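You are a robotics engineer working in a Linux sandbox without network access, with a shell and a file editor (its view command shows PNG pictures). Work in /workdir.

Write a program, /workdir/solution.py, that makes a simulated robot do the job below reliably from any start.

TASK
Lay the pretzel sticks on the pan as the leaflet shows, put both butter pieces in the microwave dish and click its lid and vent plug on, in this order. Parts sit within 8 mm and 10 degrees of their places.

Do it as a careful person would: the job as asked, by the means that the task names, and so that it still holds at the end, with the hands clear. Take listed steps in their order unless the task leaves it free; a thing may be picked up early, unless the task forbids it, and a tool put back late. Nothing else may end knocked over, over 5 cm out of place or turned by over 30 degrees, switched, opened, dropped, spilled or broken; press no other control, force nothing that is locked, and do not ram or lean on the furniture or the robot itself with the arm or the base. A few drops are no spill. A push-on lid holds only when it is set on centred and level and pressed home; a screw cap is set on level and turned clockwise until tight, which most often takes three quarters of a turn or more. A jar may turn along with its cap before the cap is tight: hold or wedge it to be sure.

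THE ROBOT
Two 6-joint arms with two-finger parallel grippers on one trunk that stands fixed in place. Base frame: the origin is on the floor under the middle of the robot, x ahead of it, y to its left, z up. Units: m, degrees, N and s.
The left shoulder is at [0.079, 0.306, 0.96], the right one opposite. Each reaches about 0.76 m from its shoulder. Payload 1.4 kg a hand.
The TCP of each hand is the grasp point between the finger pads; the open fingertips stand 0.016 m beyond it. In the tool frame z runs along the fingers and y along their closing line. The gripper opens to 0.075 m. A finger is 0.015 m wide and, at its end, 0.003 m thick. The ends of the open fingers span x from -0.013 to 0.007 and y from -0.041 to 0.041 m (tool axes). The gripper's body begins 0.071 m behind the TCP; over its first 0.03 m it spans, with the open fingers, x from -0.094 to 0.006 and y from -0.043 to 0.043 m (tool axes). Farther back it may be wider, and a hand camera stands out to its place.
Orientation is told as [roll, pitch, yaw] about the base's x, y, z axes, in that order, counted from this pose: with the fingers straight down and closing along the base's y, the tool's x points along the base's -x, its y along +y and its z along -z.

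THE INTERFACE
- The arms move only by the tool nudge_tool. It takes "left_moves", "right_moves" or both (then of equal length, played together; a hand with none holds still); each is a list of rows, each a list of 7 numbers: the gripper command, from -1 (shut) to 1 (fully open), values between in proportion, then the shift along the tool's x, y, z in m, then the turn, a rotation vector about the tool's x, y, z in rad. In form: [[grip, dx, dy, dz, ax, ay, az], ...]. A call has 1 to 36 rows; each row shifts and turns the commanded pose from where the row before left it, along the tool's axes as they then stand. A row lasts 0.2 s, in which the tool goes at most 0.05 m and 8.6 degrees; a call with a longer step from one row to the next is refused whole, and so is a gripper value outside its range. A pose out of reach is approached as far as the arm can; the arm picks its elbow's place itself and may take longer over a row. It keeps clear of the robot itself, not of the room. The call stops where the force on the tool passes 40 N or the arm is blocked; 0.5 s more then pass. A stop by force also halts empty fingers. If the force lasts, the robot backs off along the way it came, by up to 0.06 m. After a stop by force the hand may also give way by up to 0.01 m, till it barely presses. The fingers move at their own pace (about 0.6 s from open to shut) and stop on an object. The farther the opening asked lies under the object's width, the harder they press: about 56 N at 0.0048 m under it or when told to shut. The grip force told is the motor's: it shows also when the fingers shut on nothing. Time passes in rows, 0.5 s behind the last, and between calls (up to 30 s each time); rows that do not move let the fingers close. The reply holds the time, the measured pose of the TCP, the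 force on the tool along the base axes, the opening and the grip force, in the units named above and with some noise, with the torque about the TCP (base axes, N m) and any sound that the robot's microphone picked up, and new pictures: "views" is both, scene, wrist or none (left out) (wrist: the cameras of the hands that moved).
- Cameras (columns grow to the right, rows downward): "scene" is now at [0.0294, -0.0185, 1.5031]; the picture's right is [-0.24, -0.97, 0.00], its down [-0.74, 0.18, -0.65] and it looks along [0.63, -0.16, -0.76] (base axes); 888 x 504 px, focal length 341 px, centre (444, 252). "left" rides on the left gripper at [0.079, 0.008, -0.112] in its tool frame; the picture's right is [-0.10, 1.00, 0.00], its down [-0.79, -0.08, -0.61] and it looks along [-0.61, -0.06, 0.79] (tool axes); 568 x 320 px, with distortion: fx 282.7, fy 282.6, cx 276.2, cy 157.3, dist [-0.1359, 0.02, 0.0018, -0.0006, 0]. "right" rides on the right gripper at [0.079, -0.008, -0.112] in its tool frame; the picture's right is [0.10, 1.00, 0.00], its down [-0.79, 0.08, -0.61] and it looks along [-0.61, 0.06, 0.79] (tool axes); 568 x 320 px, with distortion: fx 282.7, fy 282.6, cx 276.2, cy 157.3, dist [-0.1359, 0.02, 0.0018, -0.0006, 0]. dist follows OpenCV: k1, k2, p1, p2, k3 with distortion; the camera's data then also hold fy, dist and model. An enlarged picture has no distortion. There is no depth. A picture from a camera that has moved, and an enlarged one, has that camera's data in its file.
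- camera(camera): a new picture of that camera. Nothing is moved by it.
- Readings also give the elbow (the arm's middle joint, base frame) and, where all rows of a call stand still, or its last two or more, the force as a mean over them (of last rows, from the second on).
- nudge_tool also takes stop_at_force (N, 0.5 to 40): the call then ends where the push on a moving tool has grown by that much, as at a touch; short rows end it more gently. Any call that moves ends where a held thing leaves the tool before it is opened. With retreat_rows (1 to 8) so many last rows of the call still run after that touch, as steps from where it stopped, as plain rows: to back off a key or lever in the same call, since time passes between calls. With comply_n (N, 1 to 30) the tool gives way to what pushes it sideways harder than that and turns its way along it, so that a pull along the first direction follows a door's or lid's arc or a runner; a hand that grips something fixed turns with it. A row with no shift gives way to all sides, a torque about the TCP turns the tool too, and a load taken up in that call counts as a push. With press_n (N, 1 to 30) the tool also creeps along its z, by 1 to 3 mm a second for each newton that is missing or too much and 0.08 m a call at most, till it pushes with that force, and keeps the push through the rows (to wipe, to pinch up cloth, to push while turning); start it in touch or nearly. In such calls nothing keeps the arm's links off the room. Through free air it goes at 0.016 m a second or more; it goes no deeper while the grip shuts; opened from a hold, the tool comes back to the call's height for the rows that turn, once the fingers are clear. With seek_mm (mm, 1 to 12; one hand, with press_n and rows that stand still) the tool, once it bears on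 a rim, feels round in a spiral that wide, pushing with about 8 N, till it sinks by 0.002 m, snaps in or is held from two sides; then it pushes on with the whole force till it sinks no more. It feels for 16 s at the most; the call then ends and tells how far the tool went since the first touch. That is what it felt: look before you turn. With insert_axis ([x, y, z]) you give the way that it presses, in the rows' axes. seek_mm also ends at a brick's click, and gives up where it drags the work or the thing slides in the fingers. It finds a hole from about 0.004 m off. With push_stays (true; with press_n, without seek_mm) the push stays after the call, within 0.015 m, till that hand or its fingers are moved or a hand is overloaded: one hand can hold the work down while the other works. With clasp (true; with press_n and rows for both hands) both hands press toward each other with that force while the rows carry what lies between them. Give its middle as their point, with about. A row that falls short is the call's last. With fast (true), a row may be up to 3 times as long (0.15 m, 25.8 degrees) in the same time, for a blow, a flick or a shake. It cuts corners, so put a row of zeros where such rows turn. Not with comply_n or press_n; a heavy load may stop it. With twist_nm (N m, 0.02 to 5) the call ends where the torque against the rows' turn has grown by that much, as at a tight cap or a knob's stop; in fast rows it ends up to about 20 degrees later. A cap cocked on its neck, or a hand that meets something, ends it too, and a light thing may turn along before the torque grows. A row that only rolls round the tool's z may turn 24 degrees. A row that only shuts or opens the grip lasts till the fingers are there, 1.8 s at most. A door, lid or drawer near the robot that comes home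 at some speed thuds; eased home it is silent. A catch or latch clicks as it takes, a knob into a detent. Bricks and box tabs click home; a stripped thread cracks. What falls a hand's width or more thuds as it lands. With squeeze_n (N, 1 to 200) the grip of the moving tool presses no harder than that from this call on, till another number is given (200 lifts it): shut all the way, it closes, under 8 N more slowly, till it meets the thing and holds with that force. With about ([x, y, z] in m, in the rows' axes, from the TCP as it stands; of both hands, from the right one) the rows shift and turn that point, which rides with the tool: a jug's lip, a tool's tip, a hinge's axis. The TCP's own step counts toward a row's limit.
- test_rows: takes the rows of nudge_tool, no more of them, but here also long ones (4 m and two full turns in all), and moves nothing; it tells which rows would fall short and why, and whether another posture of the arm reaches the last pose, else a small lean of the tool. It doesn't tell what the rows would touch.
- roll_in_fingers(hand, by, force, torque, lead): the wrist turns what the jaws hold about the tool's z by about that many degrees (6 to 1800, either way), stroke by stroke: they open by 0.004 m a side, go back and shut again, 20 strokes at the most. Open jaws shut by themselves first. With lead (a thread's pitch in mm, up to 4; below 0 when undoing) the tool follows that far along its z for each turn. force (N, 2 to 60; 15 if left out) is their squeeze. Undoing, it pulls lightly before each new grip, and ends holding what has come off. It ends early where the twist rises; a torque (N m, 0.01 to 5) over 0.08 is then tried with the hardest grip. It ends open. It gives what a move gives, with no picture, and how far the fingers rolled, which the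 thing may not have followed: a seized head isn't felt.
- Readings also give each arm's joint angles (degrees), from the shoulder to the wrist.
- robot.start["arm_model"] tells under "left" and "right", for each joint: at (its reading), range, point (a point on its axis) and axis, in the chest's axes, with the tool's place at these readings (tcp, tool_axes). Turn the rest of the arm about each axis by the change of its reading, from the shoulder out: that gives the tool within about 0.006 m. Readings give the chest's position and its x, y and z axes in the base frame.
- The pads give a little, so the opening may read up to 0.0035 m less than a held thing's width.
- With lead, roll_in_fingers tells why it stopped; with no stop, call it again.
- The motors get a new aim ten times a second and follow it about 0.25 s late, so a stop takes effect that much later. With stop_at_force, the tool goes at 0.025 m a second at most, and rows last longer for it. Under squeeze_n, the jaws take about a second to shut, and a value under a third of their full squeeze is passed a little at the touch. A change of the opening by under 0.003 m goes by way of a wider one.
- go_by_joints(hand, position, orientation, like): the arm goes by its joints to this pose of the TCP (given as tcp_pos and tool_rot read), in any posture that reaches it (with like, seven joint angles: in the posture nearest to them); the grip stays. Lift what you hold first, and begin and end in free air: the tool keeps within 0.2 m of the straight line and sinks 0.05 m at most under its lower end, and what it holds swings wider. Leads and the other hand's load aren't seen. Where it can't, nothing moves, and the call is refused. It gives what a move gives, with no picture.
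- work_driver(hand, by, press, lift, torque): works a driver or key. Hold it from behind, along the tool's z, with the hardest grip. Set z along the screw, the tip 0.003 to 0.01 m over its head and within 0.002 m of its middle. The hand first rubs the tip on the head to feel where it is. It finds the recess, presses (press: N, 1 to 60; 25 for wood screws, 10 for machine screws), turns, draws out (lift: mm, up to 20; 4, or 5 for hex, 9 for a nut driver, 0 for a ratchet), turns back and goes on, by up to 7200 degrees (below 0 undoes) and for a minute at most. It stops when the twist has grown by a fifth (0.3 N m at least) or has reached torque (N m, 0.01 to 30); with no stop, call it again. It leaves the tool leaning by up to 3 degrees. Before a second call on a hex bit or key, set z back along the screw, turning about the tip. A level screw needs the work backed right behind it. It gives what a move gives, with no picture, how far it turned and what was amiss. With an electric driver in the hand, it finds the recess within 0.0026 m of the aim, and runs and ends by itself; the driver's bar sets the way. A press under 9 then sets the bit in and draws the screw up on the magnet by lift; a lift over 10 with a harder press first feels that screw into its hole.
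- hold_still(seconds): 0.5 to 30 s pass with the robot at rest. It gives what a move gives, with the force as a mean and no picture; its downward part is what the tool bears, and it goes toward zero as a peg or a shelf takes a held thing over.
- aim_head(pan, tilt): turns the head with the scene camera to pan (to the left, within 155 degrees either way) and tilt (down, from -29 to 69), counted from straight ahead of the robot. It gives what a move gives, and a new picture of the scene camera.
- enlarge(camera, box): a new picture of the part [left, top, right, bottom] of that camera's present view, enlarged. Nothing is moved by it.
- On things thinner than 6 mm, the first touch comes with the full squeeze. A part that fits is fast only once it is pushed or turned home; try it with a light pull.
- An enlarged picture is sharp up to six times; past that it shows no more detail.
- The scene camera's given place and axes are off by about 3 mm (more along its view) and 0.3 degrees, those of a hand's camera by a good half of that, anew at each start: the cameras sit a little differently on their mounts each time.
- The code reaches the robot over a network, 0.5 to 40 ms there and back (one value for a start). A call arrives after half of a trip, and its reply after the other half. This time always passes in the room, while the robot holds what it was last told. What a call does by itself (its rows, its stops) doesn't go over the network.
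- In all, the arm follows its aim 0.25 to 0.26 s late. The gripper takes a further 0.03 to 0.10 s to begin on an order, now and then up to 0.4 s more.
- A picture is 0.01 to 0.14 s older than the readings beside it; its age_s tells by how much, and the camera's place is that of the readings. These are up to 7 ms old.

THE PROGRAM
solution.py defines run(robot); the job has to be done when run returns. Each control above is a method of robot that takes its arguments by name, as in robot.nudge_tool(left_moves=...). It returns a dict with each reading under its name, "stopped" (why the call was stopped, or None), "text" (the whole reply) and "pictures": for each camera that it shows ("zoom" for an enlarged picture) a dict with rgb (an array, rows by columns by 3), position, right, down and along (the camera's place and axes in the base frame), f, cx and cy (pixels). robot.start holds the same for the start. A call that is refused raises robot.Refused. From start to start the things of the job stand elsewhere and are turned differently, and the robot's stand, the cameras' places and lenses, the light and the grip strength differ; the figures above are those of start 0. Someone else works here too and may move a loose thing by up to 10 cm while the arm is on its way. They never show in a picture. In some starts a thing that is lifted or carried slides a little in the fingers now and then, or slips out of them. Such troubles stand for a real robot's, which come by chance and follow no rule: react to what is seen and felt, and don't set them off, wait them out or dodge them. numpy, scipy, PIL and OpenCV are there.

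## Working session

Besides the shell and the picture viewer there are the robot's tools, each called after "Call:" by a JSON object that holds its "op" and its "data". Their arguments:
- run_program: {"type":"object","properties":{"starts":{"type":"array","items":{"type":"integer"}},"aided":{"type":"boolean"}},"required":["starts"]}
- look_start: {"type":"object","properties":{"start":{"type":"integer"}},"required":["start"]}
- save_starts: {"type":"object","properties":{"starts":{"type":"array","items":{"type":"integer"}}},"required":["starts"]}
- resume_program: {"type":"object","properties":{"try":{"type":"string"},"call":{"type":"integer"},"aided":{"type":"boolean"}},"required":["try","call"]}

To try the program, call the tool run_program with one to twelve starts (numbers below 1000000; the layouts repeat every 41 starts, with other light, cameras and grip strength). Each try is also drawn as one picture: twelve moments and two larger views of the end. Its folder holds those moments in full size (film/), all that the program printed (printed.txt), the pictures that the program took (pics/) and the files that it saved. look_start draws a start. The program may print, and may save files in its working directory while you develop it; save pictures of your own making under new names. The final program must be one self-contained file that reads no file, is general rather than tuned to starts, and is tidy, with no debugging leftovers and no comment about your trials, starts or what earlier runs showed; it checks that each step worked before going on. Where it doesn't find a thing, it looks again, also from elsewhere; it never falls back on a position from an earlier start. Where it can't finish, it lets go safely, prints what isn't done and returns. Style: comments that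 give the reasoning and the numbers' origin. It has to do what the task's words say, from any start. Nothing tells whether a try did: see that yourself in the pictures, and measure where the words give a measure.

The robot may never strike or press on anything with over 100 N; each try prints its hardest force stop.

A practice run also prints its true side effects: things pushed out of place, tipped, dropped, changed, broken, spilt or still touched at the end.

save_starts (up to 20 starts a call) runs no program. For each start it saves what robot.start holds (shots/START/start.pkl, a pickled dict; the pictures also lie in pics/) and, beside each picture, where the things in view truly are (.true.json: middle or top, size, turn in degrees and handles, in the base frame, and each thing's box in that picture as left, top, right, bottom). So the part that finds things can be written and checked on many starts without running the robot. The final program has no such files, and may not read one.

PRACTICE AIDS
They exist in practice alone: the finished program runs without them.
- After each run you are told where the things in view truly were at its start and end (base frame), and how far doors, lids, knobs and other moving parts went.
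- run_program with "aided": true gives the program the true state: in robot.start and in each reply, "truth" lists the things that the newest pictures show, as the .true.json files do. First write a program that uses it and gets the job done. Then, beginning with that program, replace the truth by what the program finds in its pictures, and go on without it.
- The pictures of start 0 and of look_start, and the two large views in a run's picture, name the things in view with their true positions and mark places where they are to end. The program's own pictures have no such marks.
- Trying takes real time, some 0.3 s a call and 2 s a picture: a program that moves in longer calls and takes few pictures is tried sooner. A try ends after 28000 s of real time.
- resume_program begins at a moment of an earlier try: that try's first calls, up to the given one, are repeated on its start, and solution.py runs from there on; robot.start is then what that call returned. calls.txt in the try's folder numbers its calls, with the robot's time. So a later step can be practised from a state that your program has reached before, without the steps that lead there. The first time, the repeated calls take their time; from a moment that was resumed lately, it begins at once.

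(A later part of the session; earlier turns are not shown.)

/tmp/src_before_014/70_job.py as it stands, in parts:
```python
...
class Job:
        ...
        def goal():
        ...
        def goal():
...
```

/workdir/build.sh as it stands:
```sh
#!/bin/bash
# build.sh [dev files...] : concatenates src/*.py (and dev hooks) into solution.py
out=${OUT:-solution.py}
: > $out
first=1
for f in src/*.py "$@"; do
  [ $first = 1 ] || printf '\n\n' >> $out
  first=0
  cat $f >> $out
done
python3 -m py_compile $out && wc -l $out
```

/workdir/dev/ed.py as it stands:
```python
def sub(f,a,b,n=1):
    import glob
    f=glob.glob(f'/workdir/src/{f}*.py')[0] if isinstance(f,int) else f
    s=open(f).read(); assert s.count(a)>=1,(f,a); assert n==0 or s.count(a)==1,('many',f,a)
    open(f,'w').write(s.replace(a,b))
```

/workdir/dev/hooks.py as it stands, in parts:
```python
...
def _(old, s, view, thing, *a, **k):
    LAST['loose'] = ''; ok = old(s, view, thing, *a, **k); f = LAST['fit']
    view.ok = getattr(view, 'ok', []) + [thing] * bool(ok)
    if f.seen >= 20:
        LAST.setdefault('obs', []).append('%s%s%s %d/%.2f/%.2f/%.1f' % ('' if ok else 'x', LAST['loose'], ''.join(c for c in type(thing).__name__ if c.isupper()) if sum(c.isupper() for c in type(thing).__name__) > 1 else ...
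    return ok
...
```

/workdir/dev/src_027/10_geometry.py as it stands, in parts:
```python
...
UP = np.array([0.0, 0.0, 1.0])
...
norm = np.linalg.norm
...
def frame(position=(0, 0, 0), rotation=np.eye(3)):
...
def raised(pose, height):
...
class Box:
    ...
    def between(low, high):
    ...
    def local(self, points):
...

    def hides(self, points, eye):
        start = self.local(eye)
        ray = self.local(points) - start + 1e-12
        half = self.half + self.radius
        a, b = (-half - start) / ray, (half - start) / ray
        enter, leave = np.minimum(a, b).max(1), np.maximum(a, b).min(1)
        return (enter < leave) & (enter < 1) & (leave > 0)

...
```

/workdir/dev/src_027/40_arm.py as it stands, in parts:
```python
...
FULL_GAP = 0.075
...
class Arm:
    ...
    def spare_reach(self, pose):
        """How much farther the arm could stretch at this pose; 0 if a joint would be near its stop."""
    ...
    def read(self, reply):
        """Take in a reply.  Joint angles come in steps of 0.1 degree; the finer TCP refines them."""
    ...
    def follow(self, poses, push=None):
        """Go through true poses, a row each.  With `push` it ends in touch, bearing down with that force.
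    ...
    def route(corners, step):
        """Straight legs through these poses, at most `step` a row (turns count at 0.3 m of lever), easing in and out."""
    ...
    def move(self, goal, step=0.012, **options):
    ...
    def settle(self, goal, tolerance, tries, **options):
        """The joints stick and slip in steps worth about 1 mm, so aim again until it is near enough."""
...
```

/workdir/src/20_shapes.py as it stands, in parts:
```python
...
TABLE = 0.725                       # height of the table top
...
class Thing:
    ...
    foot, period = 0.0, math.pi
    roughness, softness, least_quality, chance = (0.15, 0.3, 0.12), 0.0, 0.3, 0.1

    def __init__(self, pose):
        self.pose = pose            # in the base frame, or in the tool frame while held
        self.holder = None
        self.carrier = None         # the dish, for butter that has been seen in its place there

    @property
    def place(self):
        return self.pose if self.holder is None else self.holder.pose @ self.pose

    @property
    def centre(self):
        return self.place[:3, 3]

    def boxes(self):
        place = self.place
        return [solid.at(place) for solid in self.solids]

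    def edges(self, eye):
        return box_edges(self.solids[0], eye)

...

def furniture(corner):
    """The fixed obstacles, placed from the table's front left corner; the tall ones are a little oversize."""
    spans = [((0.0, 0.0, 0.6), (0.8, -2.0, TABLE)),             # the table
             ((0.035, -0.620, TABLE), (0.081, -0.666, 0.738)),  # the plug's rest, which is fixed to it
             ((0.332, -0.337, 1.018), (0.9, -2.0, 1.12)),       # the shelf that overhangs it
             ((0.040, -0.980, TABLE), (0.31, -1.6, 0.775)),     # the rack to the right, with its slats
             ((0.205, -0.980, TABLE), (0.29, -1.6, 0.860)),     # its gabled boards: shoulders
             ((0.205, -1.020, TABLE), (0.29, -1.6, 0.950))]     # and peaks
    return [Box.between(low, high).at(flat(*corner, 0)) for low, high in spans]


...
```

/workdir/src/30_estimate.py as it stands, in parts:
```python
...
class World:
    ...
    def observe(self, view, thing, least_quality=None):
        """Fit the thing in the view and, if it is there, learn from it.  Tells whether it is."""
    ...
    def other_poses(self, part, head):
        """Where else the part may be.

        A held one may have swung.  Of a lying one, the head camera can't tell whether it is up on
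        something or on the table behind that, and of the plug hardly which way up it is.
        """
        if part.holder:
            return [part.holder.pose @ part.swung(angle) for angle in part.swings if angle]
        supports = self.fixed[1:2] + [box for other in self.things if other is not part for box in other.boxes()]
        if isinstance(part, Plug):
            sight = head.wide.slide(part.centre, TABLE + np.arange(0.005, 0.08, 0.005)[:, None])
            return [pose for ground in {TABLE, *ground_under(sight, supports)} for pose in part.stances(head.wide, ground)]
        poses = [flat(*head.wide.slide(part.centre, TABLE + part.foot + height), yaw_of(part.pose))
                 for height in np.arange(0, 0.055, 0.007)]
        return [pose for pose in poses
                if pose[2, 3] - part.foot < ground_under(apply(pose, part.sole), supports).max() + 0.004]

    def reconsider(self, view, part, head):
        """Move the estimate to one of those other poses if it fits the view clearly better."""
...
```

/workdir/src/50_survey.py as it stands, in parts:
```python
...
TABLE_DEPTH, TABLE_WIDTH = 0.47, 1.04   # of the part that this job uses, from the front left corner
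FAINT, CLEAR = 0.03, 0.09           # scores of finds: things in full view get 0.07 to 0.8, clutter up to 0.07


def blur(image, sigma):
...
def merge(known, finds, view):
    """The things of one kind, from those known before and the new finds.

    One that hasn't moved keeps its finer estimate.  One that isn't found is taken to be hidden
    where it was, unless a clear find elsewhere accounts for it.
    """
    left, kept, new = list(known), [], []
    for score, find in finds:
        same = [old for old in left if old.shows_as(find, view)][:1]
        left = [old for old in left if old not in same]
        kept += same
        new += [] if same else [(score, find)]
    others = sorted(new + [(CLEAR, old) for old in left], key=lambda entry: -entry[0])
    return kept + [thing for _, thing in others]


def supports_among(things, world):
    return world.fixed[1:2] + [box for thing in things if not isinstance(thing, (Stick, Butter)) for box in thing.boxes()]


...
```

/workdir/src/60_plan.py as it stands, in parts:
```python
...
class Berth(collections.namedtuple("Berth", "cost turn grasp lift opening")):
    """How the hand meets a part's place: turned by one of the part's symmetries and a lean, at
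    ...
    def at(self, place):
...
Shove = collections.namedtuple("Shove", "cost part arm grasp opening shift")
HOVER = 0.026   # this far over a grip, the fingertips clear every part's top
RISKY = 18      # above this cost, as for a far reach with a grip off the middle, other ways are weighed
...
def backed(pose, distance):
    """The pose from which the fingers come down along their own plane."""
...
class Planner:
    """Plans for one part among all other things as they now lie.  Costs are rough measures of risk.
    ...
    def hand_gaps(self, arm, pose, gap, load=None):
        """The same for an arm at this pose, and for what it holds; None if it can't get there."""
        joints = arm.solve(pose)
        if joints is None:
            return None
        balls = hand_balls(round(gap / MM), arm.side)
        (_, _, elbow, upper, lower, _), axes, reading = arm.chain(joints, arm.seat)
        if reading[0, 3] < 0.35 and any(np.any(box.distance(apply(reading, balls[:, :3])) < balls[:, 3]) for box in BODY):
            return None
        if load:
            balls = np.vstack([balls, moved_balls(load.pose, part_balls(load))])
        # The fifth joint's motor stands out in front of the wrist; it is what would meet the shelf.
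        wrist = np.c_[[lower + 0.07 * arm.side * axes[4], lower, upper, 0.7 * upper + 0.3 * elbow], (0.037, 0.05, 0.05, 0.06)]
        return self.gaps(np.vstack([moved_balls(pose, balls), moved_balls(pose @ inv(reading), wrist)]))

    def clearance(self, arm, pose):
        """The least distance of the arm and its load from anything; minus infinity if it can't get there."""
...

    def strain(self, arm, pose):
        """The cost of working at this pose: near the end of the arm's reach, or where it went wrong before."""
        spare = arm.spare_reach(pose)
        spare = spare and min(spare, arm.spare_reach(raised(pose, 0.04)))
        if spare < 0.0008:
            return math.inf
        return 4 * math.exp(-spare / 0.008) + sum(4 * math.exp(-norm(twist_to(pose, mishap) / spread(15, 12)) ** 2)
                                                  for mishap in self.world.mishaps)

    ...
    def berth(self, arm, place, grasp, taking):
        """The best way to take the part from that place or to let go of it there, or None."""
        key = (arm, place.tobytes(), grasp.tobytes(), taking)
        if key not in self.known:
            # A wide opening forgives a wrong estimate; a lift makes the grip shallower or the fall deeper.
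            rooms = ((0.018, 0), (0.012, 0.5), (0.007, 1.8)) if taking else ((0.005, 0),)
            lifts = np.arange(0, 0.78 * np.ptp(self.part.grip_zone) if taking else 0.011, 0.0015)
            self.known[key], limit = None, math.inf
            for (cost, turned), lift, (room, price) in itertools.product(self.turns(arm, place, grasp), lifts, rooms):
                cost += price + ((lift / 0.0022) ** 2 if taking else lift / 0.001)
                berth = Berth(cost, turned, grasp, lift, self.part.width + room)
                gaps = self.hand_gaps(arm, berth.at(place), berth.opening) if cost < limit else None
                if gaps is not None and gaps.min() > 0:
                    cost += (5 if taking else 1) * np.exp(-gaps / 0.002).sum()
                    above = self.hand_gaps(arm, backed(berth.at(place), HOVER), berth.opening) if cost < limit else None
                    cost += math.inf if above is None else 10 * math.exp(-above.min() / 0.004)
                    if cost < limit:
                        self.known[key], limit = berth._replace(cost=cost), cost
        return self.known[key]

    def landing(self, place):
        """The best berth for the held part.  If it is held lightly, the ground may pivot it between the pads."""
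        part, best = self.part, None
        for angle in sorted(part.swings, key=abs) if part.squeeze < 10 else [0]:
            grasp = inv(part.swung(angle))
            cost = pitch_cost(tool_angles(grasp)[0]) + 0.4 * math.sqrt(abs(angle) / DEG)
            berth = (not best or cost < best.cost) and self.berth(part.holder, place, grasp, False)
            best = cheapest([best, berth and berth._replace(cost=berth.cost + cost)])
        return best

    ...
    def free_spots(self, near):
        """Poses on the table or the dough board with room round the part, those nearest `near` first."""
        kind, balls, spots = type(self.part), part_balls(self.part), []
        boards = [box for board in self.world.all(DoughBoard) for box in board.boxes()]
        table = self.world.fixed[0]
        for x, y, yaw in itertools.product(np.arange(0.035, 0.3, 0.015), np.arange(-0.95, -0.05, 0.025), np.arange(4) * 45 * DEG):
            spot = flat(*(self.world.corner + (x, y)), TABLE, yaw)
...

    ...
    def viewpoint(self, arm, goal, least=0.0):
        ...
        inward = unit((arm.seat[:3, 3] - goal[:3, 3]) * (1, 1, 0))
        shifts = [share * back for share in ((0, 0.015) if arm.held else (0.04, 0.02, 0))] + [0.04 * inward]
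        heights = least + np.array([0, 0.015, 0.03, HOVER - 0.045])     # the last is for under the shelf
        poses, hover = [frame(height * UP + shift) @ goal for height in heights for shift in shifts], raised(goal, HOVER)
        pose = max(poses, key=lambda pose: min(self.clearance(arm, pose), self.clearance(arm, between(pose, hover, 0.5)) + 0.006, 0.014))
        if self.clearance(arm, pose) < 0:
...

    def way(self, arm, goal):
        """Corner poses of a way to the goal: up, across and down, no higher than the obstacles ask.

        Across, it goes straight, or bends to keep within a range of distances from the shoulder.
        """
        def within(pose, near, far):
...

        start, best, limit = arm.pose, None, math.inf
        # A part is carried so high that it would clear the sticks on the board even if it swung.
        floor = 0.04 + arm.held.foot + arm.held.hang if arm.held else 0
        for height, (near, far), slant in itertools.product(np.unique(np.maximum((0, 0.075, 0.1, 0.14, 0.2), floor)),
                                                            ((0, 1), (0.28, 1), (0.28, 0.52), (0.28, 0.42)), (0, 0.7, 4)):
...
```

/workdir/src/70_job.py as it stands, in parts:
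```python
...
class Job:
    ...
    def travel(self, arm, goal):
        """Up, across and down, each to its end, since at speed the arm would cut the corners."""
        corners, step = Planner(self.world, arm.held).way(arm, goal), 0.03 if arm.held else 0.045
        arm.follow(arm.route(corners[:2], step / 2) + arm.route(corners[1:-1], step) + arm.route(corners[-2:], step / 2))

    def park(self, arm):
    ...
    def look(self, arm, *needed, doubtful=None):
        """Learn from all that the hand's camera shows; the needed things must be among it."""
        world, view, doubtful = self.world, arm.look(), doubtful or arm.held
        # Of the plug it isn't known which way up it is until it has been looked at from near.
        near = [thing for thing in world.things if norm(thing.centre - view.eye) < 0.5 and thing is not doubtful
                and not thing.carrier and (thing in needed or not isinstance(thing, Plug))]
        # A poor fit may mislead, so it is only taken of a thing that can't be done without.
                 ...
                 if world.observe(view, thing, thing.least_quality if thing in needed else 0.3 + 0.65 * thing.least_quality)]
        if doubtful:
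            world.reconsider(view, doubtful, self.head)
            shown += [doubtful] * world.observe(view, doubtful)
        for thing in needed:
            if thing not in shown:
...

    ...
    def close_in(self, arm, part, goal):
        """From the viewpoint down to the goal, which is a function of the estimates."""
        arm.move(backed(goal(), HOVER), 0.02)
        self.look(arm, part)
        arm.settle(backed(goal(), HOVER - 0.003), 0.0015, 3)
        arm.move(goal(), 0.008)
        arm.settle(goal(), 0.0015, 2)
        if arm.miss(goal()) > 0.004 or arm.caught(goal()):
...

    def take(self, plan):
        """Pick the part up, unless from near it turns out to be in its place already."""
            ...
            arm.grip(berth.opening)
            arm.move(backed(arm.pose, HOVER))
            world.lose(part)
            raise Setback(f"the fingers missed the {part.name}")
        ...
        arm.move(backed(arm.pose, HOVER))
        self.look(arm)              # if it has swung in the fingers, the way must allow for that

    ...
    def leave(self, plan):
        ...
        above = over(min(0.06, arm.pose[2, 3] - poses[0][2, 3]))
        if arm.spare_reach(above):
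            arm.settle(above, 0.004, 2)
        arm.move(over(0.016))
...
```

```bash
cd /workdir; cat > /tmp/e3.py <<'E'
exec(open('/workdir/dev/ed.py').read())
sub(10, '''    def hides(self, points, eye):
        start = self.local(eye)
        ray = self.local(points) - start + 1e-12
        half = self.half + self.radius
''', '''    def hides(self, points, eye):
        """Whether it stands before the points, or so nearly that its own edge would show there."""
        start = self.local(eye)
        ray = self.local(points) - start + 1e-12
        half = self.half + self.radius + 0.0012
''')
sub(50, "others = sorted(new + [(CLEAR, old) for old in left]", "others = sorted(new + [(SURE if old.carrier else CLEAR, old) for old in left]")
sub(50, '''clutter up to 0.07
''', '''clutter up to 0.07
SURE = 0.25                         # the half butter stick gets up to 0.2 as a whole one
''')
sub(60, "(0.037, 0.05, 0.05, 0.06)]", "(0.041, 0.05, 0.05, 0.06)]")
sub(60, '''    def strain(self, arm, pose):''', '''    def hover(self, arm, goal):
        """How far over a grip the hand pauses: so that the fingertips clear every part's top, if the shelf allows."""
        gaps = self.hand_gaps(arm, backed(goal, HOVER), FULL_GAP)
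        return HOVER if gaps is None or gaps[SHELF] > 0.008 else HOVER / 2

    def strain(self, arm, pose):''')
sub(60, "HOVER = 0.026   # this far over a grip, the fingertips clear every part's top", "HOVER = 0.026   # the deepest grip, 18 mm on the butter, and a margin")
sub(60, '''                    above = self.hand_gaps(arm, backed(berth.at(place), HOVER), berth.opening) if cost < limit else None
                    cost += math.inf if above is None else 10 * math.exp(-above.min() / 0.004)
''', '''                    above = self.hand_gaps(arm, backed(pose, self.hover(arm, pose)), berth.opening) if cost < limit else None
                    cost += math.inf if above is None else 10 * math.exp(-above.min() / 0.004)
''')
sub(60, '''                berth = Berth(cost, turned, grasp, lift, self.part.width + room)
                gaps = self.hand_gaps(arm, berth.at(place), berth.opening) if cost < limit else None
''', '''                if cost >= limit:
                    continue
                berth = Berth(cost, turned, grasp, lift, self.part.width + room)
                pose = berth.at(place)
                gaps = self.hand_gaps(arm, pose, berth.opening)
''')
sub(60, '''        heights = least + np.array([0, 0.015, 0.03, HOVER - 0.045])     # the last is for under the shelf
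        poses, hover = [frame(height * UP + shift) @ goal for height in heights for shift in shifts], raised(goal, HOVER)
''', '''        low = self.hover(arm, goal)
        heights = least + np.array([0, 0.015, 0.03, low - 0.045])       # the last is for under the shelf
        poses, hover = [frame(height * UP + shift) @ goal for height in heights for shift in shifts], raised(goal, low)
''')
sub(60, '''        """Corner poses of a way to the goal: up, across and down, no higher than the obstacles ask.

        Across, it goes straight, or bends to keep within a range of distances from the shoulder.
        """''', '''        """A way to the goal, no higher than the obstacles ask: the corner poses up, across and down.

        Up and down, it may draw in towards the shoulder, for reach or to get out from under the shelf.
        Across, it goes straight, or bends to keep within a range of distances from the shoulder.
        """''')
sub(60, '''        start, best, limit = arm.pose, None, math.inf
''', '''        def climb(pose):
            rise, distance = max(0, TABLE + height - pose[2, 3]), norm(pose[:2, 3] - arm.seat[:2, 3])
            distance -= duck * (rise > 0)
            return [pose, within(pose, 0, distance), within(raised(pose, rise), 0, distance - slant * rise)]

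        best, limit = None, math.inf
''')
a=open('/workdir/src/60_plan.py').read()
i=a.index('        for height, (near, far), slant in')
a=a[:i]+'''        for height, (near, far), (duck, slant) in itertools.product(np.unique(np.maximum((0, 0.075, 0.1, 0.14, 0.2), floor)),
                                                                    ((0, 1), (0.28, 1), (0.28, 0.52), (0.28, 0.42)),
                                                                    ((0, 0), (0, 0.7), (0.035, 0.7), (0.06, 0.7))):
            up, down = climb(arm.pose), climb(goal)[::-1]
            across = [within(between(up[-1], down[0], share), near, far) for share in (0.2, 0.5, 0.8)]
            corners = up + across + down
            cost = 3 * slant + 30 * duck + 10 * sum(norm(b[:3, 3] - a[:3, 3]) for a, b in zip(corners, corners[1:]))
            for pose in arm.route(corners, 0.02):
                if cost < limit:
                    cost += 5 * math.exp(-max(self.clearance(arm, pose), -0.015) / 0.006)
            if cost < limit:
                best, limit = (up, up[-1:] + across + down[:1], down), cost
        return best
'''
open('/workdir/src/60_plan.py','w').write(a)
sub(70, '''        corners, step = Planner(self.world, arm.held).way(arm, goal), 0.03 if arm.held else 0.045
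        arm.follow(arm.route(corners[:2], step / 2) + arm.route(corners[1:-1], step) + arm.route(corners[-2:], step / 2))
''', '''        up, across, down = Planner(self.world, arm.held).way(arm, goal)
        arm.follow(arm.route(up, 0.018) + arm.route(across, 0.03 if arm.held else 0.045) + arm.route(down, 0.018))
''')
sub(70, '''        """From the viewpoint down to the goal, which is a function of the estimates."""
        arm.move(backed(goal(), HOVER), 0.02)
        self.look(arm, part)
        arm.settle(backed(goal(), HOVER - 0.003), 0.0015, 3)
''', '''        """From the viewpoint down to the goal, which is a function of the estimates."""
        hover = Planner(self.world).hover(arm, goal())
        arm.move(backed(goal(), hover), 0.02)
        self.look(arm, part)
        arm.settle(backed(goal(), hover - 0.003), 0.0015, 3)
''')
sub(70, '''    def take(self, plan):''', '''    def back_out(self, arm):
        arm.move(backed(arm.pose, Planner(self.world).hover(arm, arm.pose)))

    def take(self, plan):''')
sub(70, "            arm.move(backed(arm.pose, HOVER))\n", "            self.back_out(arm)\n")
sub(70, "        arm.move(backed(arm.pose, HOVER))\n", "        self.back_out(arm)\n")
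sub(70, '''        if arm.spare_reach(above):
''', '''        if Planner(world, part).clearance(arm, above) > 0.004:
''')
sub(20, '''def furniture(corner):''', '''TOP, REST, SHELF = range(3)         # where these stand in the list of furniture


def furniture(corner):''')
sub(30, "self.fixed[1:2] +", "[self.fixed[REST]] +")
sub(50, "world.fixed[1:2] +", "[world.fixed[REST]] +")
sub(60, "self.world.fixed[0]", "self.world.fixed[TOP]", 0)
sub('/workdir/dev/hooks.py', "%d/%.2f/%.2f/%.1f'", "%d/%.2f/%.1f'")
sub('/workdir/dev/hooks.py', "f.quality, f.weakest, ", "f.quality, ")
E
python3 /tmp/e3.py && ./build.sh dev/hooks.py; grep -n "0.04))\|0.045)" src/70_job.py; dev/lg.sh 027_start73 335 352 170
```

```text
2351 solution.py
35:        arm.follow(arm.route(up, 0.018) + arm.route(across, 0.03 if arm.held else 0.045) + arm.route(down, 0.018))
171:        arm.follow(arm.route([arm.pose, back, backed(back, 0.045)], 0.012))
249:        arm.move(backed(arm.pose, 0.04))
377:            arm.move(arm.park, 0.045)
r 335 n3 (.363 -.245 .787 p15 y28 r-1) miss [-.4 -.3 .5 -0. .2 0.] F [-.1 -.9 -1.9] gap 20.8
look 336 d [.2 0. .1 -0. -0. 0.] | CD 48/.84/.84/.3, xBB 68/.84/.75/9.0, Plug 49/.75/.75/5.5 | held [-.3 -.1 -5.6 -15.8 8.7 -88.6]
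LEAVE 336 vent plug closed dish (.000 .000 .023 y0 t0) pivot -0
r 337 n8 (.496 -.318 .854 p16 y37 r0) miss [.1 .2 -.3 .1 -.1 -0.] F [-4. .9 -.4] gap 20.8
look 338 d [.1 .6 .2 0. 0. .1] | CD 96/.83/.82/4.0, Pan 79/.71/.69/2.5, BB 26/.90/.89/2.2, SS 40/.81/.81/2.8, SS 44/.73/.73/1.4, SS 62/.44/.44/1.7, RS 40/.44/.44/5.6, RS 
berth c.2 lean 0 lift .0 swing 0
r 339 n1 (.492 -.319 .854 p16 y37 r0) miss [1.3 -.1 -2.7 -.1 .2 -.2] F [4.2 .6 -1.1] gap 20.8
r 340 n3 (.492 -.319 .826 p16 y37 r0) miss [-.8 .7 -.3 .2 -.1 .3] F [-.3 -.3 1.4] gap 20.8
SOUND vent plug (-.002 -.000 .014 y180 t164) -> (-.000 -.001 .016 y-180 t145)
look 341 d [-.3 -.3 -.3 -0. .1 -.1] | CD 88/.78/.74/.5, Pan 71/.63/.45/.5, BB 36/.86/.85/1.6, SS 21/.82/.82/.3, SS 34/.82/.82/.6, SS 54/.57/.57/1.3, RS 25/.45/.45/1.7, RS
berth c4.9 lean 0 lift .0 swing 0
r 342 n23 (.487 -.322 .824 p35 y36 r2) miss [-.8 0. 1. -.3 0. 0.] F [3.1 -.1 -.4] gap 20.8
r 343 n4 (.487 -.322 .811 p35 y36 r2) miss [1.4 -.9 5.5 .2 -.3 -0.] F [-2.3 -.3 4.3] gap 20.8 {'push': 0}
r 344 n1 (.487 -.322 .811 p35 y36 r2) miss [1.6 -1.2 5.1 .1 -.5 -.1] F [-1. -.4 5.8] gap 20.8 {'push': np.float64(1.2000000000000002)}
r 345 n1 (.487 -.322 .811 p35 y36 r2) miss [1.4 -1.2 4.6 .1 -.5 -.1] F [-1.7 -1.9 7.6] gap 20.8 {'push': np.float64(3.0)}
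r 346 n1 (.487 -.322 .811 p35 y36 r2) miss [1.9 -1.2 5.2 .1 -.6 -.1] F [-1.6 -1.3 5.2] gap 20.8 {'push': 0}
r 347 n2 (.487 -.322 .829 p35 y36 r2) miss [.2 .2 1.5 .2 -.2 -0.] F [-.6 -.8 .1] gap 20.8
SOUND vent plug (-.001 -.001 .018 y-180 t144) -> (-.002 -.000 .015 y180 t169)
look 348 d [-.7 -.3 -.4 .1 .1 -.1] | CD 105/.73/.71/1.6, Pan 121/.69/.29/1.2, BB 21/.82/.79/.7, SS 41/.76/.76/1.3, SS 43/.76/.76/1.8, SS 76/.50/.50/2.8, RS 40/.49/.49/.6,
berth c5.0 lean 0 lift .0 swing -0
r 349 n30 (.493 -.320 .824 p11 y37 r1) miss [.7 .6 .7 .3 -.5 .2] F [-4.5 -.4 -.3] gap 20.8
!! 350 None ['heard: snap']
r 350 n4 (.493 -.320 .811 p11 y37 r1) miss [-0. .1 .7 .1 0. -.1] F [-1.5 -.3 1.] gap 20.8 {'push': 0}
r 351 n1 (.493 -.320 .811 p11 y37 r1) miss [.1 -0. .8 0. -0. -0.] F [-1.1 -.3 1.3] gap 20.8 {'push': 0}
grip 352 (.027,) {} gap 26.8 .0
```

```bash
cd /workdir; cat > /tmp/e4.py <<'E'
exec(open('/workdir/dev/ed.py').read())
sub(20, '''    @property
    def shown_width(self):''', '''    @property
    def lightly_held(self):
        """Whether its weight or the ground can pivot it between the pads."""
        return self.squeeze < 10

    @property
    def shown_width(self):''')
sub(60, '''"""The best berth for the held part.  If it is held lightly, the ground may pivot it between the pads."""''', '''"""The best berth for the held part, which the ground may pivot between the pads."""''')
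sub(60, "if part.squeeze < 10 else [0]", "if part.lightly_held else [0]")
sub(60, "((0, 0.015) if arm.held else (0.04, 0.02, 0))", "((0, 0.015) if isinstance(arm.held, (Stick, Butter, Plug)) else (0.04, 0.02, 0))")
sub(60, '''        shifts = [share * back for share in ((0, 0.015) if isinstance(arm.held, (Stick, Butter, Plug)) else (0.04, 0.02, 0))] + [0.04 * inward]
''', '''        distances = (0, 0.015) if isinstance(arm.held, (Stick, Butter, Plug)) else (0.04, 0.02, 0)
        shifts = [distance * back for distance in distances] + [0.04 * inward]
''')
sub(70, '''        world, view, doubtful = self.world, arm.look(), doubtful or arm.held
''', '''        world, view, last = self.world, arm.look(), doubtful or arm.held
''')
sub(70, "and thing is not doubtful\n", "and thing is not last\n")
sub(70, '''        if doubtful:
            world.reconsider(view, doubtful, self.head)
            shown += [doubtful] * world.observe(view, doubtful)
''', '''        if last:
            if doubtful or last.lightly_held:
                world.reconsider(view, last, self.head)
            shown += [last] * world.observe(view, last)
''')
sub(70, "        self.look(arm)              # if it has swung", "        self.look(arm, doubtful=part)       # if it has swung")
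E
python3 /tmp/e4.py && ./build.sh dev/hooks.py; (python3 dev/t3.py 14 30 6 > /tmp/b1.txt & python3 dev/t3.py 25 7 9 > /tmp/b2.txt; wait); cat /tmp/b1.txt /tmp/b2.txt
```

```text
2358 solution.py
14 Sl10 Sl8 Sl8 Sl8 Rr8 Rl8 Rl14>shove[-110.   -0.] Rl8 Wr1 Hr7 Lr0 Pr2 74s
30 Sl10> Sr9 Sl11> Sr10 Sl11 Sl10 Rl10> Rr9 Rl15 Rl10 Wr3 Hr4 Lr3 Pr0 38s
6 Sl10> Sr9 Sl12 Sl9 Sl9 Rl16 Rl10 Rl8 Wr1 Hr1 Lr1 Pr0 19s
25 Sr8 Sl8 Sl8 Sl8 Rl9 Rl8 Rl12>shove[-35.   0.] Rl8 Wr1 Hr3 Lr0 Pr6 110s
7 Sr9 Sl11 Sl9 Sl9 Rl15 Rl9 Rl8 Wr1 Hr1 Lr1 Pr0 9s
9 Sl15 Sl9 Sl8 Sl8 Rr7 Rl8 Rl8 Wr1 Hr1 Lr0 Pr0 13s
```

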